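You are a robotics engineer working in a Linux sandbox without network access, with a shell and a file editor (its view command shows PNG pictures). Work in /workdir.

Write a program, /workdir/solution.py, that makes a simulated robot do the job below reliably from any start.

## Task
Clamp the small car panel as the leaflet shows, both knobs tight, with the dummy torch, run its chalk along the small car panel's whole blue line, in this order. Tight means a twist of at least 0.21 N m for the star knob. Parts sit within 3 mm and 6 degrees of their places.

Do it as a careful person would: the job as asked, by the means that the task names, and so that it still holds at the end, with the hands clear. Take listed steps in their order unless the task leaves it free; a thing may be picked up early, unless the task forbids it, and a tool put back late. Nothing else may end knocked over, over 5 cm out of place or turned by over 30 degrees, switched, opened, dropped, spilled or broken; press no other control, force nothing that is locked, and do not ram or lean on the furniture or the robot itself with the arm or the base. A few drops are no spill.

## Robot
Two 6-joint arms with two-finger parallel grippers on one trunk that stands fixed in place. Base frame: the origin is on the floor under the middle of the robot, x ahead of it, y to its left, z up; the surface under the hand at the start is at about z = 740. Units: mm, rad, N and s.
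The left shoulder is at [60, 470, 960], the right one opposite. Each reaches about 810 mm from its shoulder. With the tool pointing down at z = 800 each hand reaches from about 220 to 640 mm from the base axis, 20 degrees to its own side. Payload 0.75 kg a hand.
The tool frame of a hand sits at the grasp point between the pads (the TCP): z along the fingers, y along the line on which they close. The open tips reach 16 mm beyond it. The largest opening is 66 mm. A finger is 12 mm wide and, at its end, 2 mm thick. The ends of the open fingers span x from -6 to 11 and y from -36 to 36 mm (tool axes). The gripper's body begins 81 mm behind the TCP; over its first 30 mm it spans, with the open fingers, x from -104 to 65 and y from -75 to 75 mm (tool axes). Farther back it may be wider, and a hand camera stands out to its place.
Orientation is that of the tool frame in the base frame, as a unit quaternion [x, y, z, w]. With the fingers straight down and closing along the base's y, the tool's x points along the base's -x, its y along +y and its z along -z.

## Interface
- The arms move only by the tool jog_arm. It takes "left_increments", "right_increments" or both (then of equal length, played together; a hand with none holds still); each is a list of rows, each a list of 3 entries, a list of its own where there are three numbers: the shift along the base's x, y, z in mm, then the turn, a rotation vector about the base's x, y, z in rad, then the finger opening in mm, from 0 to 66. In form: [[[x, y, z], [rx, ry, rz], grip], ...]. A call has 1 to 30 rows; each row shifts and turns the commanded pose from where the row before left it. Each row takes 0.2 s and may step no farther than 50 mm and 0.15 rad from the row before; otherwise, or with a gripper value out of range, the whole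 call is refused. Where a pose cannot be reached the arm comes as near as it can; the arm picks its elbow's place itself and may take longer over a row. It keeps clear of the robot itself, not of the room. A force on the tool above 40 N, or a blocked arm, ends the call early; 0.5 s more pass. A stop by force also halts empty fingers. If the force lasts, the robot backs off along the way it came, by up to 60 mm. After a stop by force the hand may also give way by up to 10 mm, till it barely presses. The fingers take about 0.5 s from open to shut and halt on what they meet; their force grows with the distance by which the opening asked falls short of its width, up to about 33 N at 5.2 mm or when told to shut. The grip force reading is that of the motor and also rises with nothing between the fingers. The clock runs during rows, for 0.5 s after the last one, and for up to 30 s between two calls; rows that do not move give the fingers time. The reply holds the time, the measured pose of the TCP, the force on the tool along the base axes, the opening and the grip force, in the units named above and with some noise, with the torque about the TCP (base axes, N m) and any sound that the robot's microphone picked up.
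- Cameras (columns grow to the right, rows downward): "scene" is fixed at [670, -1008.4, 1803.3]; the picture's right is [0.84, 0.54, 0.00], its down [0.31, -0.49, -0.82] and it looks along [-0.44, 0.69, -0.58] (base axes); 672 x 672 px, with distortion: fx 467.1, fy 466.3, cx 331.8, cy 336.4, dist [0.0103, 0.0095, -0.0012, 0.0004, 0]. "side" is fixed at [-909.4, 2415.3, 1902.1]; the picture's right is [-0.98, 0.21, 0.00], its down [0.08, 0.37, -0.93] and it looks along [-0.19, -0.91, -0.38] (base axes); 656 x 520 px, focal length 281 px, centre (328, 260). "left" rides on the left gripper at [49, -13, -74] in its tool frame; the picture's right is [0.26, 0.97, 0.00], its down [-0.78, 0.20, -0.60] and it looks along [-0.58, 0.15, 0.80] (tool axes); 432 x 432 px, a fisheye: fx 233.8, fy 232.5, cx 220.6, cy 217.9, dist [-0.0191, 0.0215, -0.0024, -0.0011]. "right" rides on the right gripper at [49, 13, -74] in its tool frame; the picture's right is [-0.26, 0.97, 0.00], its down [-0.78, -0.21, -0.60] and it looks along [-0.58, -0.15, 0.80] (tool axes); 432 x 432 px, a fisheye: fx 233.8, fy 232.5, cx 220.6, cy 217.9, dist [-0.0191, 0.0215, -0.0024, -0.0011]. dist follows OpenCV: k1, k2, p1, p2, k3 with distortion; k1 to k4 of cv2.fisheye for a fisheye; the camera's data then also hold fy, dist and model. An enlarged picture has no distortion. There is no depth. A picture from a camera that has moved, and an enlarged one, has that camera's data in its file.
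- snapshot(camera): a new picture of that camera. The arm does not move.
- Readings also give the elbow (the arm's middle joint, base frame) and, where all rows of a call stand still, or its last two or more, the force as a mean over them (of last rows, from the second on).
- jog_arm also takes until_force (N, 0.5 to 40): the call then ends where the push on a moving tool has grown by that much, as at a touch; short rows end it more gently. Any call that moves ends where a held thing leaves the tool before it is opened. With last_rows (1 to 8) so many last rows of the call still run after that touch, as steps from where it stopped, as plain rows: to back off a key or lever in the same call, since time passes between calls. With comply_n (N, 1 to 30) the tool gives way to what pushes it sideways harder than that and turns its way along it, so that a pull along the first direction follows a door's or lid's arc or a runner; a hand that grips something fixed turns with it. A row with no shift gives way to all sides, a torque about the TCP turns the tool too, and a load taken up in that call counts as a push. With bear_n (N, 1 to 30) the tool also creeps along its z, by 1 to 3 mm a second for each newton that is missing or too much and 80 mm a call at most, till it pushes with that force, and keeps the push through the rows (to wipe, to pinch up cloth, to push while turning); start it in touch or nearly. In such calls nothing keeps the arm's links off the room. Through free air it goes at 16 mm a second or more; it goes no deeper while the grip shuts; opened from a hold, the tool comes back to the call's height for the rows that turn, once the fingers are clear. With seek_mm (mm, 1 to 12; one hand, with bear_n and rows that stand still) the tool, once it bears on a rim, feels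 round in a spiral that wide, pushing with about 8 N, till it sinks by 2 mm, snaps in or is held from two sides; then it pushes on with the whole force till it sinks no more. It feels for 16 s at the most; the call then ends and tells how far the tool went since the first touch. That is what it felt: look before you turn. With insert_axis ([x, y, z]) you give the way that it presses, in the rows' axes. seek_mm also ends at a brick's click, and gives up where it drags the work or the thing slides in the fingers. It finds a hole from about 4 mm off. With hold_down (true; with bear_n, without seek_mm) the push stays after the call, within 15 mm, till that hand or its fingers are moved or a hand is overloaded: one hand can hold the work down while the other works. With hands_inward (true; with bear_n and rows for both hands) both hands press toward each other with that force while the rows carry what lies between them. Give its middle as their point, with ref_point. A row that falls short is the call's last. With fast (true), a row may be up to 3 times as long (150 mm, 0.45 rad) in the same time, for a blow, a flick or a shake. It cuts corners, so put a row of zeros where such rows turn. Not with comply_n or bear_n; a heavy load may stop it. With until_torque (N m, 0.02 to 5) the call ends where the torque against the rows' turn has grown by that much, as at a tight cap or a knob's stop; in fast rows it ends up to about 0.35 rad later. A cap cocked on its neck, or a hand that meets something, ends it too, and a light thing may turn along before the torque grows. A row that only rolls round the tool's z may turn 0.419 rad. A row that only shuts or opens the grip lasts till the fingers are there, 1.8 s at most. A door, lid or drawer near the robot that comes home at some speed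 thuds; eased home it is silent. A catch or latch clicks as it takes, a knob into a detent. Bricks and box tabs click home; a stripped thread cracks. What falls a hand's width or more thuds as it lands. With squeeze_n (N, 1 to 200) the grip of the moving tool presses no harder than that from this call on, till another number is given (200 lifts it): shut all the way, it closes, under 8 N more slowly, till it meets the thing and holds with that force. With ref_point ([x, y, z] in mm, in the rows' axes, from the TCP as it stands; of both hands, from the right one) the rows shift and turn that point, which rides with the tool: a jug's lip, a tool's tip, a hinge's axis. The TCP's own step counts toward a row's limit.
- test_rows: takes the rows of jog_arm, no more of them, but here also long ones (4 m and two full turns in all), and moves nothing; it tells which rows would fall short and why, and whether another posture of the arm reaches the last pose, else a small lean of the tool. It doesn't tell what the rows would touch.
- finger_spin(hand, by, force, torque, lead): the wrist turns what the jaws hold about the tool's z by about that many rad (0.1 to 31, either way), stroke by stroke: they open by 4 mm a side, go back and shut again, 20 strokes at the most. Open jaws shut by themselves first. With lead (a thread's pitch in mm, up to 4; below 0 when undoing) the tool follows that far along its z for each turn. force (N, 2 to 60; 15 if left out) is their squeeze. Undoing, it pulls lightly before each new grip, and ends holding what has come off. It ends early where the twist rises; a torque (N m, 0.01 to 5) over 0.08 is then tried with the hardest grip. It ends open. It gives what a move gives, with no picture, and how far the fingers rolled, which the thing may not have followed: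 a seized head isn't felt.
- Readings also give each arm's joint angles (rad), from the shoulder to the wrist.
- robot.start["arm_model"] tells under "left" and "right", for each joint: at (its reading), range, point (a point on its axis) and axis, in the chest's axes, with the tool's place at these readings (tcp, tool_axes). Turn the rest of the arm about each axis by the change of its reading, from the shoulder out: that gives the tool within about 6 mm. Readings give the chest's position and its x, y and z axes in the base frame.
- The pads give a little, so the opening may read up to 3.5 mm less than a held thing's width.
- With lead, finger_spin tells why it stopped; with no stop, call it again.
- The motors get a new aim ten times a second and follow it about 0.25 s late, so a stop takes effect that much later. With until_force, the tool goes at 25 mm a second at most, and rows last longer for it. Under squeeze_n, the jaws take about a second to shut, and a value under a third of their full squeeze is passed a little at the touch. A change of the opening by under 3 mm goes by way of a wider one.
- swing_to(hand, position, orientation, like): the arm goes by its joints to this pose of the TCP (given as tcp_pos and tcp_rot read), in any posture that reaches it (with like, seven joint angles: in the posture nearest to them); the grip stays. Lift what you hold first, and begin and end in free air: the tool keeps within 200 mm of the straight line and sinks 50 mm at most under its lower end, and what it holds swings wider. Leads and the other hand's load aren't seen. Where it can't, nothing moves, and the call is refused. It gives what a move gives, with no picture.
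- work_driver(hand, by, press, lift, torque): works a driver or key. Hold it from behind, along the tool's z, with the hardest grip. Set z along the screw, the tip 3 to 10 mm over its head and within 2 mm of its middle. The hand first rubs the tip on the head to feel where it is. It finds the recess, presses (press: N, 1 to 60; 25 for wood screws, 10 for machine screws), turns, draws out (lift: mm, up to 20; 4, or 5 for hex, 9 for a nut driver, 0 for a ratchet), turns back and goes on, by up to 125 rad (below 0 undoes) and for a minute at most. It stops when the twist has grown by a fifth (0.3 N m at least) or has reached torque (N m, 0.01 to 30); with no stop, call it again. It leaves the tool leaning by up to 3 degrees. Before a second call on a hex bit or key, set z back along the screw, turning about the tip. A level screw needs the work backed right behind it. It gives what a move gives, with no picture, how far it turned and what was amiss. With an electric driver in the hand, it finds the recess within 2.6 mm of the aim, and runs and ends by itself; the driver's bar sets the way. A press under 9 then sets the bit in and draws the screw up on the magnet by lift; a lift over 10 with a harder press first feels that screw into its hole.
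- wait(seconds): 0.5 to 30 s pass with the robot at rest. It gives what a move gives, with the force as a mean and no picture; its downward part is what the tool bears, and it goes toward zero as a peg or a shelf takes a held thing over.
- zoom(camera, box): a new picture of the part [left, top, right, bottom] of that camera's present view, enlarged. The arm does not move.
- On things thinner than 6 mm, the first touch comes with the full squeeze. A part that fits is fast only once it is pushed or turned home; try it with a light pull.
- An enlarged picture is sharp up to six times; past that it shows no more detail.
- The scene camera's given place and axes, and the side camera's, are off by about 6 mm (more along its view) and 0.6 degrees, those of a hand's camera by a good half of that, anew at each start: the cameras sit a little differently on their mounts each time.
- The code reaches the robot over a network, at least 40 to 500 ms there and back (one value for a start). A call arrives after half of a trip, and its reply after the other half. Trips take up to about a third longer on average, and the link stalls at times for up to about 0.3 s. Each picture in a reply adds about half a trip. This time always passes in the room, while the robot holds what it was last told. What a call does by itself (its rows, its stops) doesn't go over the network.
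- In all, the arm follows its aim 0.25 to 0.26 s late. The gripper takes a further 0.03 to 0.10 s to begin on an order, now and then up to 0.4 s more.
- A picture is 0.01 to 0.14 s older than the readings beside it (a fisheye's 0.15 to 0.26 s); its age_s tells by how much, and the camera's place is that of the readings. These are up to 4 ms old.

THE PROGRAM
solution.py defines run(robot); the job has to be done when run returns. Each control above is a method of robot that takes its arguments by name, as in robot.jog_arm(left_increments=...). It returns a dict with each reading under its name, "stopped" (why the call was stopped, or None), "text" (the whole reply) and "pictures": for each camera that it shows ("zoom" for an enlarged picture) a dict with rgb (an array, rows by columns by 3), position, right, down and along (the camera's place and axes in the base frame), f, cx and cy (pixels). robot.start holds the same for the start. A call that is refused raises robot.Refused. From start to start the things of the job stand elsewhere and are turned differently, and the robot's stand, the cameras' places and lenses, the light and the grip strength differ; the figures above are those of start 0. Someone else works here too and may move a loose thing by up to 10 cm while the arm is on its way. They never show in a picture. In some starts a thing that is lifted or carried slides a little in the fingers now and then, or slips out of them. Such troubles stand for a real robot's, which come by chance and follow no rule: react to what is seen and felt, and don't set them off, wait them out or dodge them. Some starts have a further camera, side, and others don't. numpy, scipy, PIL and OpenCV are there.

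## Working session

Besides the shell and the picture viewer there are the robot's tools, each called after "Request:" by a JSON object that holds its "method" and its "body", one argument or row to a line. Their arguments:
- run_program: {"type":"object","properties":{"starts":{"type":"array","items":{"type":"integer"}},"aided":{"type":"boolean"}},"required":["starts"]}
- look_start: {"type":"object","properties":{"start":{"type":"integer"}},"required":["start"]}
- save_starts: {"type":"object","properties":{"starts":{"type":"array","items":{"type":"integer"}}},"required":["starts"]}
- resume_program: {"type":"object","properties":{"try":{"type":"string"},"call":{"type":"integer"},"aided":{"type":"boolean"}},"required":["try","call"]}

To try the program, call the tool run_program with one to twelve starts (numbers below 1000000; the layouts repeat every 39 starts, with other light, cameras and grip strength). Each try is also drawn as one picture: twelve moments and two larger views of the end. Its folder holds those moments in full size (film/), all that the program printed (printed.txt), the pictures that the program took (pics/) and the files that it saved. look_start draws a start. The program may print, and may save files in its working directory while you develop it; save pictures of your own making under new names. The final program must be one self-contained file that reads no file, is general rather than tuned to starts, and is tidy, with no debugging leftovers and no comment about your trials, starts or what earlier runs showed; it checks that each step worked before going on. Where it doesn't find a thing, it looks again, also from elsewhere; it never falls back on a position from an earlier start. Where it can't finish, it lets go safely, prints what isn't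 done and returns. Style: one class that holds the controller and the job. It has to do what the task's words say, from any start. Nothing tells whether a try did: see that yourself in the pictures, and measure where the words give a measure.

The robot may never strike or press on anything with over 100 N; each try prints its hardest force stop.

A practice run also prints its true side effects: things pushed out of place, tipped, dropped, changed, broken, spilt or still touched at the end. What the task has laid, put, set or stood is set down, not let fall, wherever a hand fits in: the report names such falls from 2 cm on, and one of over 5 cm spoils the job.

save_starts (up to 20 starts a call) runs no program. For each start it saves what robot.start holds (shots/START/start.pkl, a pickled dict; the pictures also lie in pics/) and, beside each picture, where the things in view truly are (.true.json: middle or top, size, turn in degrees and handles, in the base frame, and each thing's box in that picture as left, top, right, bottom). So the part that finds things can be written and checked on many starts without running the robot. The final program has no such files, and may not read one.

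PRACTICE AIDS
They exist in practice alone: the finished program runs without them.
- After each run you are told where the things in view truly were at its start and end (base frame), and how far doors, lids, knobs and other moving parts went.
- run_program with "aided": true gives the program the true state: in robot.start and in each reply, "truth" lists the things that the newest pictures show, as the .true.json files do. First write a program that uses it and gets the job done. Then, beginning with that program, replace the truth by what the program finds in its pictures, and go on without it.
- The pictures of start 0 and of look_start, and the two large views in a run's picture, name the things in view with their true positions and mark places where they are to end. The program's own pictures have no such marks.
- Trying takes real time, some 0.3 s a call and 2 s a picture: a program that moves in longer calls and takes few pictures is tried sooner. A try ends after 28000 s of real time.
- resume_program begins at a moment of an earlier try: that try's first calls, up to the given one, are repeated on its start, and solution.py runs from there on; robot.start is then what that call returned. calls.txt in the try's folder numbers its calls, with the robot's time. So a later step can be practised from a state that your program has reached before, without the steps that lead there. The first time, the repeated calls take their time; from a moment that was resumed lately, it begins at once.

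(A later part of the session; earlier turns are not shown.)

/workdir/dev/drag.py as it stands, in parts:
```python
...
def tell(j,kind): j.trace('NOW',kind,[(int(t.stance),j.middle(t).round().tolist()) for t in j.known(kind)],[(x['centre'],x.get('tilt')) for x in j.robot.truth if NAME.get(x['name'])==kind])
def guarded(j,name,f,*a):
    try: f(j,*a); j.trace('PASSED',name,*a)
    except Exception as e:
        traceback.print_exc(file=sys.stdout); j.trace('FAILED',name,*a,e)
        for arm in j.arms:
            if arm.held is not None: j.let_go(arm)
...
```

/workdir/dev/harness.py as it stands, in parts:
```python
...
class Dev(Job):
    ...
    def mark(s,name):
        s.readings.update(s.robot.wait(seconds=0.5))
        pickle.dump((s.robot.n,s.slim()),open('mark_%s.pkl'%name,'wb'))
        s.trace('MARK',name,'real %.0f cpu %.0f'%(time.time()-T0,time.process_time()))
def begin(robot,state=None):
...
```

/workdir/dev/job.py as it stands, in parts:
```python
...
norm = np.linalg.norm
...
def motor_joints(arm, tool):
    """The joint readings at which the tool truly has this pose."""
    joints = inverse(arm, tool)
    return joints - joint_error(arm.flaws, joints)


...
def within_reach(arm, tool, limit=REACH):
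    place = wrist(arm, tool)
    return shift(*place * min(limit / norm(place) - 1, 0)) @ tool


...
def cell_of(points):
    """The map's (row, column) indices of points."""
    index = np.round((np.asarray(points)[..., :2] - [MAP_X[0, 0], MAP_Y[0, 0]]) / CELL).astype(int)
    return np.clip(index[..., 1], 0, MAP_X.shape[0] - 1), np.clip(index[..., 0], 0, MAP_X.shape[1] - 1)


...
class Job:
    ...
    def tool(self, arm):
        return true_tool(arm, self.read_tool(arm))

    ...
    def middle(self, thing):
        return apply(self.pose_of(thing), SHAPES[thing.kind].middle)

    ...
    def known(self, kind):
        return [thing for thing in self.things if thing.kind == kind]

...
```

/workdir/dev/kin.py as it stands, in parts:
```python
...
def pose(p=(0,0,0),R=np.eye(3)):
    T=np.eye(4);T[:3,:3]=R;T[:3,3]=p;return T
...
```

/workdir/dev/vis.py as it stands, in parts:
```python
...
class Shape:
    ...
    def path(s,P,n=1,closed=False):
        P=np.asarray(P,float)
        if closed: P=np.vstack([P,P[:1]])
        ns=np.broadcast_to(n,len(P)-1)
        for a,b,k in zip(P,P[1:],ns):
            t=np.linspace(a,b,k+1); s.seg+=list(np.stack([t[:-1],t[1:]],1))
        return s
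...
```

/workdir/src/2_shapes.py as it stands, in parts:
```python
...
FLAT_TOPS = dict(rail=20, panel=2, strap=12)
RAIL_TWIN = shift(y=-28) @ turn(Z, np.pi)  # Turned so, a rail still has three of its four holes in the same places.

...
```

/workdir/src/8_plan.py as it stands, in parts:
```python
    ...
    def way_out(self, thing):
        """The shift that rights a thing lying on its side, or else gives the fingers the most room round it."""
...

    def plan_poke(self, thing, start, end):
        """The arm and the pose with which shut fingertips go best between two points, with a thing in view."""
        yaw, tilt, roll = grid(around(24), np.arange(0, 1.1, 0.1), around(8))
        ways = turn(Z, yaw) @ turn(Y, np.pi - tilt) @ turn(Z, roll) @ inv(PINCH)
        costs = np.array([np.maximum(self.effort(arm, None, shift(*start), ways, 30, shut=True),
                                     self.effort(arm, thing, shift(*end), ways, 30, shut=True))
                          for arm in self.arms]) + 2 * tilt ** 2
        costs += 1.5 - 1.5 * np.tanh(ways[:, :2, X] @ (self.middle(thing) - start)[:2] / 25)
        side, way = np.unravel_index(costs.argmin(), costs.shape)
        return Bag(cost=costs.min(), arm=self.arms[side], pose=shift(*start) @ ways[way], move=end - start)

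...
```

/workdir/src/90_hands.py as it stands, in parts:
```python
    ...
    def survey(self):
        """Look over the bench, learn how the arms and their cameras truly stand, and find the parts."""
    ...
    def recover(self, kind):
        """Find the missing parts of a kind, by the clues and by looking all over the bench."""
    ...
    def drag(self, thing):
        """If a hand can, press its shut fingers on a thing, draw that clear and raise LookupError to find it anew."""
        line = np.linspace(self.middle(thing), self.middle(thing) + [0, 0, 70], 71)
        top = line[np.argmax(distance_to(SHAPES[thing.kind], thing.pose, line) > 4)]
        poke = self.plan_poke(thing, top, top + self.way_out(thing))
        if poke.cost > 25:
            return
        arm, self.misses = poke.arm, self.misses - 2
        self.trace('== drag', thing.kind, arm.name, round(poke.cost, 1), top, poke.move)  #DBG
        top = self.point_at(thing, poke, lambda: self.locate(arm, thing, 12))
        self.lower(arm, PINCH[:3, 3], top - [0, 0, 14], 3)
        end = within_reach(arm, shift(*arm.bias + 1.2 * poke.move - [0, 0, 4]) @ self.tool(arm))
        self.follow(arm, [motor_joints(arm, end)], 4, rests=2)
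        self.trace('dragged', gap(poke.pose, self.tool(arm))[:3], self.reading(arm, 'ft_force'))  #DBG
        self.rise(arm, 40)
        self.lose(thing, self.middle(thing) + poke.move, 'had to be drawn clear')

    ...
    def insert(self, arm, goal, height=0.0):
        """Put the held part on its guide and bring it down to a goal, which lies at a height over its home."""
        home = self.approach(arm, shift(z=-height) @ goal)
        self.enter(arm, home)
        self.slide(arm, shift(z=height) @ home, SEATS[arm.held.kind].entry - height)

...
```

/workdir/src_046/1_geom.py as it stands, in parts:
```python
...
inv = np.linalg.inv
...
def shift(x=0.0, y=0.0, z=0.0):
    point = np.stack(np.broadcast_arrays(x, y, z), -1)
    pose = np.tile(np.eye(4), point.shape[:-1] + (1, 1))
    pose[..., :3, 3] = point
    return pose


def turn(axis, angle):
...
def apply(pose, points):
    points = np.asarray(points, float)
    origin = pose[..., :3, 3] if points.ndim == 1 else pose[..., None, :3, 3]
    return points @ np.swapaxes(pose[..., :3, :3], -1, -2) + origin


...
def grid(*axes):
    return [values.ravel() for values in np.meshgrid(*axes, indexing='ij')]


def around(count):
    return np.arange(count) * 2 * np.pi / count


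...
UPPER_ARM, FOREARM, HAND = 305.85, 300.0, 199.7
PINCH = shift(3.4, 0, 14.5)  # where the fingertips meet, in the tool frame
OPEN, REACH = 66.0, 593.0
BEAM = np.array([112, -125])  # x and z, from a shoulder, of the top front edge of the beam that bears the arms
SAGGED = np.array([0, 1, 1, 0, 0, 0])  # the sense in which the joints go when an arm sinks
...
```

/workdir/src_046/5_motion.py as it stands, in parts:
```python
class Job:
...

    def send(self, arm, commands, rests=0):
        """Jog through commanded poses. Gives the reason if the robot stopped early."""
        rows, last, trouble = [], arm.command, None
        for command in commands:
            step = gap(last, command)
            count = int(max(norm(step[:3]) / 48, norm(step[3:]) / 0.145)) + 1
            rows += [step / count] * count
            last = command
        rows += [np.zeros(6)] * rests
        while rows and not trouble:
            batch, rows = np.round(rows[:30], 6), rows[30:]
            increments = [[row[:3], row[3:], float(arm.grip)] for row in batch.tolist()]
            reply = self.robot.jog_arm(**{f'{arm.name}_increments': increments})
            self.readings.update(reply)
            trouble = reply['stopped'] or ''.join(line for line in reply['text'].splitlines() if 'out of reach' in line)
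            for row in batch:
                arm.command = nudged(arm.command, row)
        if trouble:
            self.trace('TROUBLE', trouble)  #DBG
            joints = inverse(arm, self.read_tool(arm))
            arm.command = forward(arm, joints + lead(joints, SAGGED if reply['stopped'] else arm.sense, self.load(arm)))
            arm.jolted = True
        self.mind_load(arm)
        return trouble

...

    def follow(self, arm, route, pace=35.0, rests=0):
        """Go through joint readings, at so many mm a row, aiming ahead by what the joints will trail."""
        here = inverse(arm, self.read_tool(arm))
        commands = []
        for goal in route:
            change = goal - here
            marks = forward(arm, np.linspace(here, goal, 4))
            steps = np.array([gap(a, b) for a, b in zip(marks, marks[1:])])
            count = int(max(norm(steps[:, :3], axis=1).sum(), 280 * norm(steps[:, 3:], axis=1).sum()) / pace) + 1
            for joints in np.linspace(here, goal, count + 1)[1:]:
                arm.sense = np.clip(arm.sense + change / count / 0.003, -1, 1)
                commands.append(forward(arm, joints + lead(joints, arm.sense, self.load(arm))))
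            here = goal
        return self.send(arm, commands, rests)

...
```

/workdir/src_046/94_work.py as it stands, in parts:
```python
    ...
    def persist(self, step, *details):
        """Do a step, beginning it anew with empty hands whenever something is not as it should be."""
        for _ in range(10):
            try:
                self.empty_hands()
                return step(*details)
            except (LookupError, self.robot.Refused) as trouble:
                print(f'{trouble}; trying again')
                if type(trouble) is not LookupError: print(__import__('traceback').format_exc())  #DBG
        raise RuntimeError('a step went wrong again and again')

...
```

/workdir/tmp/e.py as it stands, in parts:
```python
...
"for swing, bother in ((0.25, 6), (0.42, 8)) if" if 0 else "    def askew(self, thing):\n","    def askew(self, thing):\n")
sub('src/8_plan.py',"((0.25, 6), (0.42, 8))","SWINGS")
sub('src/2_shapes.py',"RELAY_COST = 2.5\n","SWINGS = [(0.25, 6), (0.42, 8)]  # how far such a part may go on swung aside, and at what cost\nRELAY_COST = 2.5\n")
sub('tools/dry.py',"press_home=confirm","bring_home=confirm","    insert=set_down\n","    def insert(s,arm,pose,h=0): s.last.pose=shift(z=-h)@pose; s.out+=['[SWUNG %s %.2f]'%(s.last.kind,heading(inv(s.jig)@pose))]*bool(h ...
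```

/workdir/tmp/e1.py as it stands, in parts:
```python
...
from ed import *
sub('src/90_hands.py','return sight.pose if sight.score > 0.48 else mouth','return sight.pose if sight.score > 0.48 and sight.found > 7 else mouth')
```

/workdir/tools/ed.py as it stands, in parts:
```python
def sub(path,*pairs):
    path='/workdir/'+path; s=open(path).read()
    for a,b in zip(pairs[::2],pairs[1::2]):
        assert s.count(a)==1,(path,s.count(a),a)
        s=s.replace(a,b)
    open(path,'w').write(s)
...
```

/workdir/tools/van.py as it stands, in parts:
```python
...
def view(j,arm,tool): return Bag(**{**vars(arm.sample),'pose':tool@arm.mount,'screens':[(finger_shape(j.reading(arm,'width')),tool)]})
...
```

```bash
cd /workdir/tools; python3 - <<'E'
from ed import *
sub('src/1_geom.py',"in the tool frame\n","in the tool frame\nHOOK = shift(8.3, 0, 16.1)  # their corner on the camera's side\n") if open('/workdir/src/1_geom.py').read().count("in the tool frame\n")==1 else print('!!')
sub('src/2_shapes.py',"RAIL_TWIN = shift","EYES = dict(rail=-14.3, strap=1.6, collar=0)  # the y of the hole by which a part can be dragged\nRAIL_TWIN = shift")
sub('src/8_plan.py','''start, end):
        """The arm and the pose with which shut fingertips go best between two points, with a thing in view."""
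        yaw, tilt, roll = grid(around(24), np.arange(0, 1.1, 0.1), around(8))
        ways = turn(Z, yaw) @ turn(Y, np.pi - tilt) @ turn(Z, roll) @ inv(PINCH)
''','''start, end, hooked=False):
        """How shut fingertips, or their corner as a hook, go best between two points, with a thing in view."""
        yaw, tilt, roll = grid(around(24), np.arange(0.6 * hooked, 1.05, 0.1), around(1 if hooked else 8))
        ways = turn(Z, yaw) @ turn(Y, np.pi - tilt) @ turn(Z, roll) @ inv(HOOK if hooked else PINCH)
''')
sub('src/90_hands.py','''raise LookupError to find it anew."""
        line = np.linspace(self.middle(thing), self.middle(thing) + [0, 0, 70], 71)
''','''raise LookupError to find it anew.

        If the thing has a hole that faces up, a corner of the fingertips hooks into it.
        """
        hooked = thing.kind in EYES and abs(thing.pose[Z, Z]) > 0.9
        core = apply(thing.pose, [0, EYES[thing.kind], 6]) if hooked else self.middle(thing)
        line = np.linspace(core, core + [0, 0, 70], 71)
''',"top + self.way_out(thing))","top + self.way_out(thing), hooked)")
sub('src/94_work.py',"range(10)","range(14)")
E
cd ..; sh build.sh; python3 -c "import numpy as np; print(np.arange(0,1.1,0.1))"
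cat > dev/corner2.py <<'E'
import sys; sys.path.insert(0,'/workdir/dev')
from drag import *
def pull(j,kind):
    def near(t):
        v=j.within_rim[cell_of(j.middle(t))]; return abs(v)+500*(v<0)
    t=min(j.known(kind),key=near); tell(j,kind)
    try: j.drag(t)
    except LookupError as e: print(e)
    j.misses=0; j.recover(kind); tell(j,kind)
def run(robot):
    j=begin(robot)
    try:
        j.survey(); j.mark('parts')
        for k in ('collar','strap','rail'): guarded(j,'pull',pull,k)
    except Exception: traceback.print_exc(file=sys.stdout); print(traceback.format_exc().splitlines()[-1],file=sys.__stdout__)
E
cp dev/corner2.py solution.py
```

```text
[0.  0.1 0.2 0.3 0.4 0.5 0.6 0.7 0.8 0.9 1. ]
```

Request:
{"method": "run_program", "body": {
  "starts": [32,71,35],
  "aided": true
}}

```text
start 32: the program ran to its end; ended at 180 s after 101 calls; force stops 0; side effects: none; picture: runs/049_start32/film.png
truly, at the start (base frame, mm): trim jig middle [531.0, 37.0, 777.0], turned 169.0 degrees; jig rail middle [452.0, 404.0, 756.0], turned -91.0 degrees; locating pin middle [322.0, 282.0, 749.0], turned 98.0 degrees; jig rail middle [451.0, 329.0, 756.0], turned -91.0 degrees; locating pin middle [458.0, 530.0, 758.0], turned -52.0 degrees; small car panel middle [599.0, 332.0, 771.0], turned -91.0 degrees; jig strap middle [654.0, -184.0, 746.0], turned -120.0 degrees; jig strap middle [316.0, -45.0, 746.0], turned -30.0 degrees; thrust collar middle [427.0, -383.0, 744.0], turned -138.0 degrees; thrust collar middle [583.0, -156.0, 749.0], turned 73.0 degrees; star knob middle [379.0, -253.0, 756.0], turned 143.0 degrees; star knob middle [296.0, -244.0, 751.0], turned 11.0 degrees; dummy torch middle [554.0, -274.0, 810.0],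 turned -90.0 degrees; blue clamp tray middle [470.0, -235.0, 772.0], turned -90.0 degrees; blue panel tray middle [499.0, 333.0, 749.0], turned -91.0 degrees
truly, at the end (base frame, mm): trim jig middle [531.0, 37.0, 777.0], turned 169.0 degrees; jig rail middle [442.0, 422.0, 756.0], turned -95.0 degrees; locating pin middle [322.0, 282.0, 749.0], turned 98.0 degrees; jig rail middle [451.0, 329.0, 756.0], turned -91.0 degrees; locating pin middle [458.0, 530.0, 758.0], turned -52.0 degrees; small car panel middle [599.0, 332.0, 771.0], turned -91.0 degrees; jig strap middle [654.0, -184.0, 746.0], turned -120.0 degrees; jig strap middle [316.0, -45.0, 746.0], turned -30.0 degrees; thrust collar middle [569.0, -178.0, 749.0], turned 83.0 degrees; star knob middle [379.0, -253.0, 756.0], turned 143.0 degrees; star knob middle [296.0, -244.0, 751.0], turned 11.0 degrees; dummy torch middle [554.0, -274.0, 810.0], turned -90.0 degrees; blue panel tray middle [499.0, 333.0, 749.0], turned -91.0 degrees; black hose middle [408.0, -595.0, 744.0]; black plug middle [543.0, -545.0, 749.0], turned -90.0 degrees; blue clamp tray middle [470.0, -235.0, 772.0], turned -90.0 degrees

start 71: the program ran to its end; ended at 228 s after 122 calls; force stops 0; side effects: none; picture: runs/049_start71/film.png
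truly, at the start (base frame, mm): trim jig middle [531.0, 37.0, 777.0], turned 169.0 degrees; jig rail middle [452.0, 404.0, 756.0], turned -91.0 degrees; locating pin middle [322.0, 282.0, 749.0], turned 98.0 degrees; jig rail middle [451.0, 329.0, 756.0], turned -91.0 degrees; locating pin middle [458.0, 530.0, 758.0], turned -52.0 degrees; small car panel middle [599.0, 332.0, 771.0], turned -91.0 degrees; jig strap middle [654.0, -184.0, 746.0], turned -120.0 degrees; jig strap middle [316.0, -45.0, 746.0], turned -30.0 degrees; thrust collar middle [427.0, -383.0, 744.0], turned -138.0 degrees; thrust collar middle [583.0, -156.0, 749.0], turned 73.0 degrees; star knob middle [379.0, -253.0, 756.0], turned 143.0 degrees; star knob middle [296.0, -244.0, 751.0], turned 11.0 degrees; dummy torch middle [554.0, -274.0, 810.0], turned -90.0 degrees; blue panel tray middle [499.0, 333.0, 749.0], turned -91.0 degrees; blue clamp tray middle [470.0, -235.0, 772.0], turned -90.0 degrees
truly, at the end (base frame, mm): trim jig middle [531.0, 37.0, 777.0], turned 169.0 degrees; jig rail middle [443.0, 421.0, 756.0], turned -95.0 degrees; locating pin middle [322.0, 282.0, 749.0], turned 98.0 degrees; jig rail middle [451.0, 329.0, 756.0], turned -91.0 degrees; locating pin middle [458.0, 530.0, 758.0], turned -52.0 degrees; small car panel middle [599.0, 332.0, 771.0], turned -91.0 degrees; jig strap middle [671.0, -202.0, 746.0], turned -119.0 degrees; jig strap middle [316.0, -45.0, 746.0], turned -30.0 degrees; thrust collar middle [427.0, -383.0, 744.0], turned -138.0 degrees; star knob middle [379.0, -253.0, 756.0], turned 143.0 degrees; star knob middle [296.0, -244.0, 751.0], turned 11.0 degrees; dummy torch middle [554.0, -274.0, 810.0], turned -90.0 degrees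; blue panel tray middle [499.0, 333.0, 749.0], turned -91.0 degrees; black hose middle [408.0, -595.0, 744.0]; black plug middle [543.0, -545.0, 749.0], turned -90.0 degrees; blue clamp tray middle [470.0, -235.0, 772.0], turned -90.0 degrees

start 35: the program ran to its end; ended at 208 s after 118 calls; force stops 1, the hardest at 43 N; side effects: none; picture: runs/049_start35/film.png
truly, at the start (base frame, mm): trim jig middle [455.0, -15.0, 777.0], turned -89.0 degrees; jig rail middle [397.0, 402.0, 756.0], turned -102.0 degrees; locating pin middle [376.0, 202.0, 763.0], turned 129.0 degrees; jig rail middle [396.0, 320.0, 756.0], turned -93.0 degrees; locating pin middle [306.0, 152.0, 758.0], turned 16.0 degrees; small car panel middle [544.0, 318.0, 771.0], turned -93.0 degrees; jig strap middle [437.0, -228.0, 751.0], turned 125.0 degrees; jig strap middle [483.0, -425.0, 746.0], turned -17.0 degrees; thrust collar middle [245.0, -274.0, 744.0], turned 150.0 degrees; thrust collar middle [299.0, -294.0, 749.0], turned -112.0 degrees; star knob middle [286.0, 7.0, 751.0], turned 20.0 degrees; star knob middle [278.0, -108.0, 751.0], turned -109.0 degrees; dummy torch middle [504.0, -325.0, 810.0], turned -90.0 degrees; blue clamp tray middle [420.0, -285.0, 772.0], turned -90.0 degrees; black plug middle [493.0, -595.0, 749.0], turned -90.0 degrees; blue panel tray middle [444.0, 322.0, 749.0], turned -93.0 degrees
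truly, at the end (base frame, mm): trim jig middle [455.0, -15.0, 777.0], turned -89.0 degrees; jig rail middle [400.0, 386.0, 756.0], turned -105.0 degrees; locating pin middle [376.0, 202.0, 763.0], turned 129.0 degrees; jig rail middle [396.0, 320.0, 756.0], turned -93.0 degrees; locating pin middle [306.0, 152.0, 758.0], turned 16.0 degrees; small car panel middle [544.0, 318.0, 771.0], turned -93.0 degrees; jig strap middle [438.0, -237.0, 751.0], turned 126.0 degrees; jig strap middle [483.0, -425.0, 746.0], turned -17.0 degrees; thrust collar middle [245.0, -274.0, 744.0], turned 150.0 degrees; thrust collar middle [306.0, -292.0, 749.0], turned -112.0 degrees; star knob middle [286.0, 7.0, 751.0], turned 20.0 degrees; star knob middle [278.0, -108.0, 751.0], turned -109.0 degrees; dummy torch middle [506.0, -324.0, 810.0], turned -90.0 degrees; blue panel tray middle [444.0, 322.0, 749.0], turned -93.0 degrees; black hose middle [358.0, -645.0, 744.0]; blue clamp tray middle [420.0, -285.0, 772.0], turned -90.0 degrees
```

```bash
cd /workdir; for s in 32 71 35; do echo "--- $s"; sed -n '/MARK parts/,$p' runs/049_start$s/log.txt | grep -v "route\|hover\|search" | grep -B2 "dragged\|NOW\|== drag\|FAIL\|Error" | cut -c1-170 | head -45; done
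```

```text
--- 32
61 120 MARK parts real 192 cpu 37
61 120 NOW collar [(0, [584.0, -159.0, 749.0]), (0, [428.0, -384.0, 743.0])] [([427.0, -383.0, 744.0], 0), ([583.0, -156.0, 749.0], 0)]
61 120 == drag collar right 2.4 [ 584.2 -159.3  757.1] [-14.  -24.2   0. ]
--
75 136   lower [-1.4  0.  -7.6] [2.9 4.1] [-3.6  0.3  4.5]
76 137   lower [-1.5  0.1 -7.4] [5.2 6.9] [-6.  -0.1  6.8]
77 140 dragged [-15.4 -22.8  -6.7] [ 2.2  2.4 -0.5]
the collar had to be drawn clear
80 146 NOW collar [(0, [428.0, -384.0, 743.0]), (0, [570.0, -181.0, 748.0])] [([427.0, -383.0, 744.0], 0), ([569.0, -178.0, 749.0], 0)]
80 146 PASSED pull collar
80 146 NOW strap [(0, [319.0, -44.0, 744.0]), (0, [656.0, -187.0, 746.0])] [([654.0, -184.0, 746.0], 0), ([316.0, -45.0, 746.0], 0)]
80 146 NOW strap [(0, [319.0, -44.0, 744.0]), (0, [656.0, -187.0, 746.0])] [([654.0, -184.0, 746.0], 0), ([316.0, -45.0, 746.0], 0)]
80 146 PASSED pull strap
80 146 NOW rail [(0, [457.0, 329.0, 755.0]), (0, [457.0, 404.0, 756.0])] [([452.0, 404.0, 756.0], 0), ([451.0, 329.0, 756.0], 0)]
80 146 == drag rail left 2.1 [442.8 403.7 770.1] [-14.   24.2   0. ]
--
96 169   lower [-1.5 -0.3 -6.1] [0.9 3.3] [0.3 0.7 2.5]
97 170   lower [-1.7 -0.3 -6. ] [10.2  6.2] [-3.1  1.4 11.8]
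98 172 dragged [-11.4  21.8  -6.8] [ 4.6 -4.1  0.4]
the rail had to be drawn clear
101 180 NOW rail [(0, [457.0, 329.0, 755.0]), (0, [448.0, 421.0, 756.0])] [([442.0, 422.0, 756.0], 0), ([451.0, 329.0, 756.0], 0)]
--- 71
61 131 MARK parts real 200 cpu 37
61 131 NOW collar [(0, [584.0, -157.0, 748.0]), (0, [427.0, -384.0, 743.0])] [([427.0, -383.0, 744.0], 0), ([583.0, -156.0, 749.0], 0)]
61 131 == drag collar right 2.4 [ 584.1 -157.2  756.6] [-14.  -24.2   0. ]
--
77 153   lower [ 0.2 -0.1 -6.8] [1.9 1.1] [-7.9 -0.5  3.7]
78 154   lower [-0.3  0.3 -6.9] [3.9 4.1] [-6.7  0.4  5.7]
79 157 dragged [-17.5 -25.8  -7.2] [ 4.2  5.2 -0.5]
the collar had to be drawn clear
82 163 NOW collar [(0, [427.0, -384.0, 743.0]), (0, [568.0, -181.0, 748.0])] [([427.0, -383.0, 744.0], 0), ([567.0, -179.0, 749.0], 0)]
82 163 PASSED pull collar
82 163 NOW strap [(0, [319.0, -45.0, 743.0]), (0, [655.0, -187.0, 746.0])] [([654.0, -184.0, 746.0], 0), ([316.0, -45.0, 746.0], 0)]
82 163 == drag strap right 2.5 [ 656.6 -187.9  756.8] [ 14.  -24.2   0. ]
--
97 181   lower [-0.1  0.1 -5.7] [2.3 5.4] [-3.1 -0.8  4. ]
98 182   lower [-0.7 -0.  -5.6] [4.9 8.3] [-7.   0.2  6.6]
99 185 dragged [ 16.7 -19.5  -7.8] [-6.4 -1.   3.8]
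the strap had to be drawn clear
102 190 NOW strap [(0, [319.0, -45.0, 743.0]), (0, [672.0, -206.0, 745.0])] [([671.0, -202.0, 746.0], 0), ([316.0, -45.0, 746.0], 0)]
102 190 PASSED pull strap
102 190 NOW rail [(0, [456.0, 328.0, 754.0]), (0, [458.0, 404.0, 754.0])] [([452.0, 404.0, 756.0], 0), ([451.0, 329.0, 756.0], 0)]
102 190 == drag rail left 2.1 [443.3 404.1 768.2] [-14.   24.2   0. ]
--
117 216   lower [-0.6  0.3 -6.6] [1.3 1.9] [-2.4  0.8  3.2]
118 217   lower [-1.2 -1.  -5.7] [4.9 3.8] [-4.2  1.4  6.8]
119 220 dragged [-12.3  20.3  -5.7] [ 6.6 -3.5  1.9]
the rail had to be drawn clear
122 228 NOW rail [(0, [456.0, 328.0, 754.0]), (0, [448.0, 421.0, 755.0])] [([443.0, 421.0, 756.0], 0), ([451.0, 329.0, 756.0], 0)]
--- 35
61 120 MARK parts real 190 cpu 38
61 120 NOW collar [(0, [248.0, -273.0, 742.0]), (0, [303.0, -293.0, 748.0])] [([245.0, -274.0, 744.0], 0), ([299.0, -294.0, 749.0], 0)]
61 120 == drag collar right 2.5 [ 302.9 -293.3  755.9] [28.  0.  0.]
--
   [76] STOP jog_arm stopped in row 7 (right hand): the force on the tool passed its limit at 43 N (the readings are from after the stop); the commanded pose is now the m
76 138 TROUBLE stopped in row 7 (right hand): the force on the tool passed its limit at 43 N (the readings are from after the stop); the commanded pose is now the measure
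76 138 dragged [ 7.1  4.4 -4.7] [ 0.1 -0.1  1. ]
the collar had to be drawn clear
81 147 NOW collar [(0, [248.0, -273.0, 742.0]), (0, [310.0, -290.0, 747.0])] [([245.0, -274.0, 744.0], 0), ([306.0, -292.0, 749.0], 0)]
81 147 PASSED pull collar
81 147 NOW strap [(0, [441.0, -229.0, 749.0]), (0, [485.0, -426.0, 744.0])] [([438.0, -228.0, 751.0], 0), ([483.0, -425.0, 746.0], 0)]
81 147 == drag strap right 2.3 [ 439.9 -229.5  760.3] [  0. -28.   0.]
--
94 164   lower [ 0.4 -0.  -7.9] [ 0.7 -0.7] [-3.5  0.2  2. ]
95 165   lower [-0.4 -0.2 -7. ] [4.3 1.6] [-5.  -0.3  5.7]
96 168 dragged [  1.4 -33.2  -3.8] [0.8 2.5 0.1]
the strap had to be drawn clear
99 176 NOW strap [(0, [485.0, -426.0, 744.0]), (0, [441.0, -237.0, 750.0])] [([438.0, -237.0, 751.0], 0), ([483.0, -425.0, 746.0], 0)]
99 176 PASSED pull strap
99 176 NOW rail [(0, [403.0, 321.0, 752.0]), (0, [402.0, 404.0, 755.0])] [([397.0, 402.0, 756.0], 0), ([396.0, 320.0, 756.0], 0)]
99 176 == drag rail left 2.2 [388.4 406.7 769.2] [  0. -28.   0.]
--
113 197   lower [-1.3 -0.3 -9.1] [-0.3  0.6] [-1.2 -0.5  1.3]
114 198   lower [-1.3 -0.2 -7.2] [4.  1.6] [-1.8 -0.7  5.5]
115 201 dragged [  3.5 -18.2  -6.4] [-5.6 10.2 12.4]
the rail had to be drawn clear
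118 208 NOW rail [(0, [403.0, 321.0, 752.0]), (0, [405.0, 386.0, 754.0])] [([400.0, 386.0, 756.0], 0), ([396.0, 320.0, 756.0], 0)]
```

```bash
cd /workdir; grep "hover" runs/049_start35/log.txt | cut -c1-100; cd tools; python3 - <<'E'
from ed import *
sub('src/8_plan.py','''        side, way = np.unravel_index(costs.argmin(), costs.shape)
        return Bag(cost=costs.min(), arm=self.arms[side], pose=shift(*start)''','''        costs += 40 * hooked * np.maximum(ways[:, :3, Z] @ (end - start) / norm(end - start), 0)
        side, way = np.unravel_index(costs.argmin(), costs.shape)
        return Bag(cost=costs.min(), arm=self.arms[side], pose=shift(*start)''',
'''"""How shut fingertips, or their corner as a hook, go best between two points, with a thing in view."""''',
'''"""The arm and the pose with which shut fingertips go best between two points, with a thing in view.

        As a hook they go corner down and never tip first, which would make them dig in.
        """''')
sub('src/90_hands.py',"shift(*arm.bias + 1.2 * poke.move - [0, 0, 4]) @ self.tool(arm))","shift(*1.2 * poke.move + push) @ self.tool(arm))",
"        end = within_reach(arm, shift(*1.2","        push = [0, 0, -7] if hooked else arm.bias - [0, 0, 4]\n        end = within_reach(arm, shift(*1.2",
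"round(poke.cost, 1), top, poke.move)","round(poke.cost, 1), top, poke.move, poke.pose[:3, 2] * 10)")
E
cd ..; sh build.sh
```

```text
67 129   hover [-1.3 -0.9 -0.8] [0. 0. 0.] [-0.6  0.  -0.2]
68 131   hover [-1.3 -0.2  0.2] [-1.2 -0.8 -0.7] [-0.6 -0.2  0.1]
87 158   hover [-3.5 -0.8 -0.9] [0. 0. 0.] [-0.5  0.2 -0.1]
88 159   hover [ 0.8  0.7 -0. ] [-3.2 -0.7 -0.8] [-0.4  0.2  0.1]
106 191   hover [-2.9  0.6 -0.4] [0. 0. 0.] [0.4 0.3 0.1]
107 193   hover [-0.4  0.4  0.4] [-2.6  0.6 -0.3] [0.4 0.5 0.3]
```

Request:
{"method": "run_program", "body": {
  "starts": [32,35,74],
  "aided": true
}}

```text
start 32: the program ran to its end; ended at 199 s after 118 calls; force stops 0; side effects: none; picture: runs/050_start32/film.png
truly, at the start (base frame, mm): trim jig middle [531.0, 37.0, 777.0], turned 169.0 degrees; jig rail middle [452.0, 404.0, 756.0], turned -91.0 degrees; locating pin middle [322.0, 282.0, 749.0], turned 98.0 degrees; jig rail middle [451.0, 329.0, 756.0], turned -91.0 degrees; locating pin middle [458.0, 530.0, 758.0], turned -52.0 degrees; small car panel middle [599.0, 332.0, 771.0], turned -91.0 degrees; jig strap middle [654.0, -184.0, 746.0], turned -120.0 degrees; jig strap middle [316.0, -45.0, 746.0], turned -30.0 degrees; thrust collar middle [427.0, -383.0, 744.0], turned -138.0 degrees; thrust collar middle [583.0, -156.0, 749.0], turned 73.0 degrees; star knob middle [379.0, -253.0, 756.0], turned 143.0 degrees; star knob middle [296.0, -244.0, 751.0], turned 11.0 degrees; dummy torch middle [554.0, -274.0, 810.0], turned -90.0 degrees; blue clamp tray middle [470.0, -235.0, 772.0], turned -90.0 degrees; blue panel tray middle [499.0, 333.0, 749.0], turned -91.0 degrees
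truly, at the end (base frame, mm): trim jig middle [531.0, 37.0, 777.0], turned 169.0 degrees; jig rail middle [446.0, 419.0, 756.0], turned -94.0 degrees; locating pin middle [322.0, 282.0, 749.0], turned 98.0 degrees; jig rail middle [451.0, 329.0, 756.0], turned -91.0 degrees; locating pin middle [458.0, 530.0, 758.0], turned -52.0 degrees; small car panel middle [599.0, 332.0, 771.0], turned -91.0 degrees; jig strap middle [671.0, -201.0, 746.0], turned -121.0 degrees; jig strap middle [316.0, -45.0, 746.0], turned -30.0 degrees; star knob middle [379.0, -253.0, 756.0], turned 143.0 degrees; star knob middle [296.0, -244.0, 751.0], turned 11.0 degrees; dummy torch middle [554.0, -274.0, 810.0], turned -90.0 degrees; blue panel tray middle [499.0, 333.0, 749.0], turned -91.0 degrees; black hose middle [408.0, -595.0, 744.0]; black plug middle [543.0, -545.0, 749.0], turned -90.0 degrees; blue clamp tray middle [470.0, -235.0, 772.0], turned -90.0 degrees; black plug middle [543.0, -645.0, 749.0], turned -90.0 degrees

start 35: the program ran to its end; ended at 206 s after 121 calls; force stops 1, the hardest at 40 N; side effects: none; picture: runs/050_start35/film.png
truly, at the start (base frame, mm): trim jig middle [455.0, -15.0, 777.0], turned -89.0 degrees; jig rail middle [397.0, 402.0, 756.0], turned -102.0 degrees; locating pin middle [376.0, 202.0, 763.0], turned 129.0 degrees; jig rail middle [396.0, 320.0, 756.0], turned -93.0 degrees; locating pin middle [306.0, 152.0, 758.0], turned 16.0 degrees; small car panel middle [544.0, 318.0, 771.0], turned -93.0 degrees; jig strap middle [437.0, -228.0, 751.0], turned 125.0 degrees; jig strap middle [483.0, -425.0, 746.0], turned -17.0 degrees; thrust collar middle [245.0, -274.0, 744.0], turned 150.0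 degrees; thrust collar middle [299.0, -294.0, 749.0], turned -112.0 degrees; star knob middle [286.0, 7.0, 751.0], turned 20.0 degrees; star knob middle [278.0, -108.0, 751.0], turned -109.0 degrees; dummy torch middle [504.0, -325.0, 810.0], turned -90.0 degrees; blue clamp tray middle [420.0, -285.0, 772.0], turned -90.0 degrees; black plug middle [493.0, -595.0, 749.0], turned -90.0 degrees; blue panel tray middle [444.0, 322.0, 749.0], turned -93.0 degrees
truly, at the end (base frame, mm): trim jig middle [455.0, -15.0, 777.0], turned -89.0 degrees; jig rail middle [401.0, 390.0, 756.0], turned -103.0 degrees; locating pin middle [376.0, 202.0, 763.0], turned 129.0 degrees; jig rail middle [396.0, 320.0, 756.0], turned -93.0 degrees; locating pin middle [306.0, 152.0, 758.0], turned 16.0 degrees; small car panel middle [544.0, 318.0, 771.0], turned -93.0 degrees; jig strap middle [440.0, -246.0, 751.0], turned 128.0 degrees; jig strap middle [483.0, -425.0, 746.0], turned -17.0 degrees; thrust collar middle [245.0, -274.0, 744.0], turned 150.0 degrees; thrust collar middle [316.0, -287.0, 749.0], turned -112.0 degrees; star knob middle [286.0, 7.0, 751.0], turned 20.0 degrees; star knob middle [278.0, -108.0, 751.0], turned -109.0 degrees; dummy torch middle [504.0, -325.0, 810.0], turned -90.0 degrees; blue panel tray middle [444.0, 322.0, 749.0], turned -93.0 degrees; black hose middle [358.0, -645.0, 744.0]; blue clamp tray middle [420.0, -285.0, 772.0], turned -90.0 degrees

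start 74: the program ran to its end; ended at 219 s after 120 calls; force stops 1, the hardest at 43 N; side effects: none; picture: runs/050_start74/film.png
truly, at the start (base frame, mm): trim jig middle [455.0, -15.0, 777.0], turned -89.0 degrees; jig rail middle [397.0, 402.0, 756.0], turned -102.0 degrees; locating pin middle [376.0, 202.0, 763.0], turned 129.0 degrees; jig rail middle [396.0, 320.0, 756.0], turned -93.0 degrees; locating pin middle [306.0, 152.0, 758.0], turned 16.0 degrees; small car panel middle [544.0, 318.0, 771.0], turned -93.0 degrees; jig strap middle [437.0, -228.0, 751.0], turned 125.0 degrees; jig strap middle [483.0, -425.0, 746.0], turned -17.0 degrees; thrust collar middle [245.0, -274.0, 744.0], turned 150.0 degrees; thrust collar middle [299.0, -294.0, 749.0], turned -112.0 degrees; star knob middle [286.0, 7.0, 751.0], turned 20.0 degrees; star knob middle [278.0, -108.0, 751.0], turned -109.0 degrees; dummy torch middle [504.0, -325.0, 810.0], turned -90.0 degrees; blue clamp tray middle [420.0, -285.0, 772.0], turned -90.0 degrees; blue panel tray middle [444.0, 322.0, 749.0], turned -93.0 degrees; jig leaflet middle [731.0, -60.0, 873.0], turned -88.0 degrees
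truly, at the end (base frame, mm): trim jig middle [455.0, -15.0, 777.0], turned -89.0 degrees; jig rail middle [401.0, 392.0, 756.0], turned -102.0 degrees; locating pin middle [376.0, 202.0, 763.0], turned 129.0 degrees; jig rail middle [396.0, 320.0, 756.0], turned -93.0 degrees; locating pin middle [306.0, 152.0, 758.0], turned 16.0 degrees; small car panel middle [544.0, 318.0, 771.0], turned -93.0 degrees; jig strap middle [440.0, -244.0, 751.0], turned 129.0 degrees; jig strap middle [483.0, -425.0, 746.0], turned -17.0 degrees; thrust collar middle [245.0, -274.0, 744.0], turned 150.0 degrees; thrust collar middle [304.0, -292.0, 749.0], turned -107.0 degrees; star knob middle [286.0, 7.0, 751.0], turned 20.0 degrees; star knob middle [278.0, -108.0, 751.0], turned -109.0 degrees; dummy torch middle [504.0, -325.0, 810.0], turned -90.0 degrees; blue panel tray middle [444.0, 322.0, 749.0], turned -93.0 degrees; black hose middle [358.0, -645.0, 744.0]; blue clamp tray middle [420.0, -285.0, 772.0], turned -90.0 degrees
```

```bash
cd /workdir; for s in 32 35 74; do echo "--- $s"; sed -n '/MARK parts/,$p' runs/050_start$s/log.txt | grep -v "route\|hover\|search" | grep -B1 "dragged\|NOW\|== drag\|FAIL\|Error" | cut -c1-170 | head -45; done
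```

```text
--- 32
61 116 MARK parts real 194 cpu 32
61 116 NOW collar [(0, [584.0, -157.0, 749.0]), (0, [428.0, -384.0, 743.0])] [([427.0, -383.0, 744.0], 0), ([583.0, -156.0, 749.0], 0)]
61 116 == drag collar right 2.4 [ 584.4 -157.1  757.1] [-14.  -24.2   0. ] [ 5.6  0.  -8.3]
--
75 131   lower [-0.8 -0.  -7.7] [4.8 4.9] [-7.6  0.1  6.5]
76 134 dragged [-15.1 -18.9  -4.6] [5.3 5.8 1.3]
the collar had to be drawn clear
79 140 NOW collar [(0, [428.0, -384.0, 743.0]), (0, [570.0, -171.0, 748.0])] [([427.0, -383.0, 744.0], 0), ([569.0, -168.0, 749.0], 0)]
79 140 PASSED pull collar
79 140 NOW strap [(0, [319.0, -44.0, 743.0]), (0, [655.0, -186.0, 746.0])] [([654.0, -184.0, 746.0], 0), ([316.0, -45.0, 746.0], 0)]
79 140 == drag strap right 8.2 [ 656.9 -186.9  757. ] [ 14.  -24.2   0. ] [ 2.8  4.9 -8.3]
--
94 156   lower [-0.8  0.4 -7.1] [4.  5.4] [-7.8 -1.9  5.5]
95 159 dragged [ 17.4 -19.3  -7.5] [-9.1  0.   4.2]
the strap had to be drawn clear
98 164 NOW strap [(0, [319.0, -44.0, 743.0]), (0, [673.0, -204.0, 745.0])] [([671.0, -201.0, 746.0], 0), ([316.0, -45.0, 746.0], 0)]
98 164 PASSED pull strap
98 164 NOW rail [(0, [456.0, 328.0, 755.0]), (0, [457.0, 403.0, 756.0])] [([452.0, 404.0, 756.0], 0), ([451.0, 329.0, 756.0], 0)]
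98 164 == drag rail left 2.1 [442.3 403.1 769.6] [-14.   24.2   0. ] [-2.8 -4.9 -8.3]
--
114 189   lower [-0.6 -0.4 -6.1] [5.1 3.8] [-3.9  0.9  6.6]
115 192 dragged [-7.8 18.9 -6.6] [ 6.7 -4.3  3.2]
the rail had to be drawn clear
118 198 NOW rail [(0, [456.0, 328.0, 755.0]), (0, [452.0, 418.0, 756.0])] [([446.0, 419.0, 756.0], 0), ([451.0, 329.0, 756.0], 0)]
--- 35
61 115 MARK parts real 193 cpu 33
61 115 NOW collar [(0, [248.0, -273.0, 742.0]), (0, [303.0, -294.0, 747.0])] [([245.0, -274.0, 744.0], 0), ([299.0, -294.0, 749.0], 0)]
61 115 == drag collar right 2.5 [ 303.2 -293.5  755.8] [28.  0.  0.] [-1.5  5.5 -8.3]
--
77 137 TROUBLE stopped in row 10 (right hand): the force on the tool passed its limit at 40 N (the readings are from after the stop); the commanded pose is now the measur
77 137 dragged [16.7  6.  -6.3] [2.1 1.2 1.4]
the collar had to be drawn clear
82 148 NOW collar [(0, [248.0, -273.0, 742.0]), (0, [320.0, -287.0, 747.0])] [([245.0, -274.0, 744.0], 0), ([316.0, -287.0, 749.0], 0)]
82 148 PASSED pull collar
82 148 NOW strap [(0, [441.0, -229.0, 749.0]), (0, [485.0, -426.0, 744.0])] [([437.0, -228.0, 751.0], 0), ([483.0, -425.0, 746.0], 0)]
82 148 == drag strap right 2.6 [ 439.8 -229.5  760.2] [  0. -28.   0.] [ 5.6  0.  -8.3]
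--
97 164   lower [-1.  -0.3 -6.9] [8.2 5.1] [-6.8  2.4 10. ]
98 167 dragged [  2.  -17.9  -4.8] [2.  6.  1.8]
the strap had to be drawn clear
101 172 NOW strap [(0, [485.0, -426.0, 744.0]), (0, [444.0, -246.0, 750.0])] [([440.0, -246.0, 751.0], 0), ([483.0, -425.0, 746.0], 0)]
101 172 PASSED pull strap
101 172 NOW rail [(0, [403.0, 321.0, 753.0]), (0, [403.0, 404.0, 755.0])] [([397.0, 402.0, 756.0], 0), ([396.0, 320.0, 756.0], 0)]
101 172 == drag rail left 2.2 [388.5 406.7 769.3] [  0. -28.   0.] [-1.5  5.5 -8.3]
--
117 196   lower [-0.8 -0.2 -7.3] [4.8 1.8] [-1.7 -0.7  6.3]
118 199 dragged [  5.6 -14.3  -6.4] [-6.8 12.5 16.4]
the rail had to be drawn clear
121 206 NOW rail [(0, [403.0, 321.0, 753.0]), (0, [407.0, 390.0, 754.0])] [([401.0, 390.0, 756.0], 0), ([396.0, 320.0, 756.0], 0)]
--- 74
61 123 MARK parts real 203 cpu 33
61 123 NOW collar [(0, [303.0, -294.0, 747.0]), (0, [247.0, -273.0, 742.0])] [([245.0, -274.0, 744.0], 0), ([299.0, -294.0, 749.0], 0)]
61 123 == drag collar right 2.5 [ 302.6 -294.1  755.6] [28.  0.  0.] [-1.5  5.5 -8.3]
--
77 146 TROUBLE stopped in row 8 (right hand): the force on the tool passed its limit at 43 N (the readings are from after the stop); the commanded pose is now the measure
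77 146 dragged [ 4.5  2.1 -6. ] [1.5 0.6 1.1]
the collar had to be drawn clear
82 158 NOW collar [(0, [247.0, -273.0, 742.0]), (0, [307.0, -292.0, 746.0])] [([245.0, -274.0, 744.0], 0), ([304.0, -292.0, 749.0], 0)]
82 158 PASSED pull collar
82 158 NOW strap [(0, [441.0, -229.0, 749.0]), (0, [485.0, -427.0, 744.0])] [([437.0, -228.0, 751.0], 0), ([483.0, -425.0, 746.0], 0)]
82 158 == drag strap right 2.6 [ 439.9 -230.2  759.8] [  0. -28.   0.] [ 5.6  0.  -8.3]
--
96 175   lower [-2.3 -0.6 -7.3] [4.9 2.9] [-5.1  0.2  7. ]
97 178 dragged [  1.7 -16.6  -3.8] [1.  6.4 1.6]
the strap had to be drawn clear
100 183 NOW strap [(0, [485.0, -427.0, 744.0]), (0, [444.0, -245.0, 749.0])] [([440.0, -244.0, 751.0], 0), ([483.0, -425.0, 746.0], 0)]
100 183 PASSED pull strap
100 183 NOW rail [(0, [403.0, 403.0, 755.0]), (0, [404.0, 321.0, 752.0])] [([397.0, 402.0, 756.0], 0), ([396.0, 320.0, 756.0], 0)]
100 183 == drag rail left 2.2 [388.9 406.  769. ] [  0. -28.   0.] [-1.5  5.5 -8.3]
--
116 208   lower [-0.8  0.3 -6.5] [8.  4.2] [-2.9 -1.8 10. ]
117 211 dragged [  4.2 -12.3  -6.6] [-8.1 14.2 17.5]
the rail had to be drawn clear
120 219 NOW rail [(0, [404.0, 321.0, 752.0]), (0, [406.0, 391.0, 754.0])] [([401.0, 392.0, 756.0], 0), ([396.0, 320.0, 756.0], 0)]
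```

```bash
cd /workdir/tools; python3 - <<'E'
from ed import *
sub('src/8_plan.py','''        costs += 40 * hooked * np.maximum(ways[:, :3, Z] @ (end - start) / norm(end - start), 0)
''','''        for arm, cost in zip(self.arms, costs):
            thrust = ways[:, :3, Z] + 0.75 * (start - arm.shoulder) / norm(start - arm.shoulder)
            cost += 25 * hooked * np.maximum(thrust @ (end - start) / norm(end - start), 0)
''',"As a hook they go corner down and never tip first, which would make them dig in.",
"As a hook they go corner down, and trail: thrust ahead of the hand and the arm, they would dig in.")
sub('src/5_motion.py',"def send(self, arm, commands, rests=0):","def send(self, arm, commands, rests=0, **limits):",
"increments': increments})","increments': increments}, **limits)",
"pace=35.0, rests=0):","pace=35.0, rests=0, **limits):","return self.send(arm, commands, rests)","return self.send(arm, commands, rests, **limits)")
sub('src/90_hands.py',"[motor_joints(arm, end)], 4, rests=2)","[motor_joints(arm, end)], 4, rests=2, until_force=22)")
E
cd ..; sh build.sh
```

```text
(no output)
```

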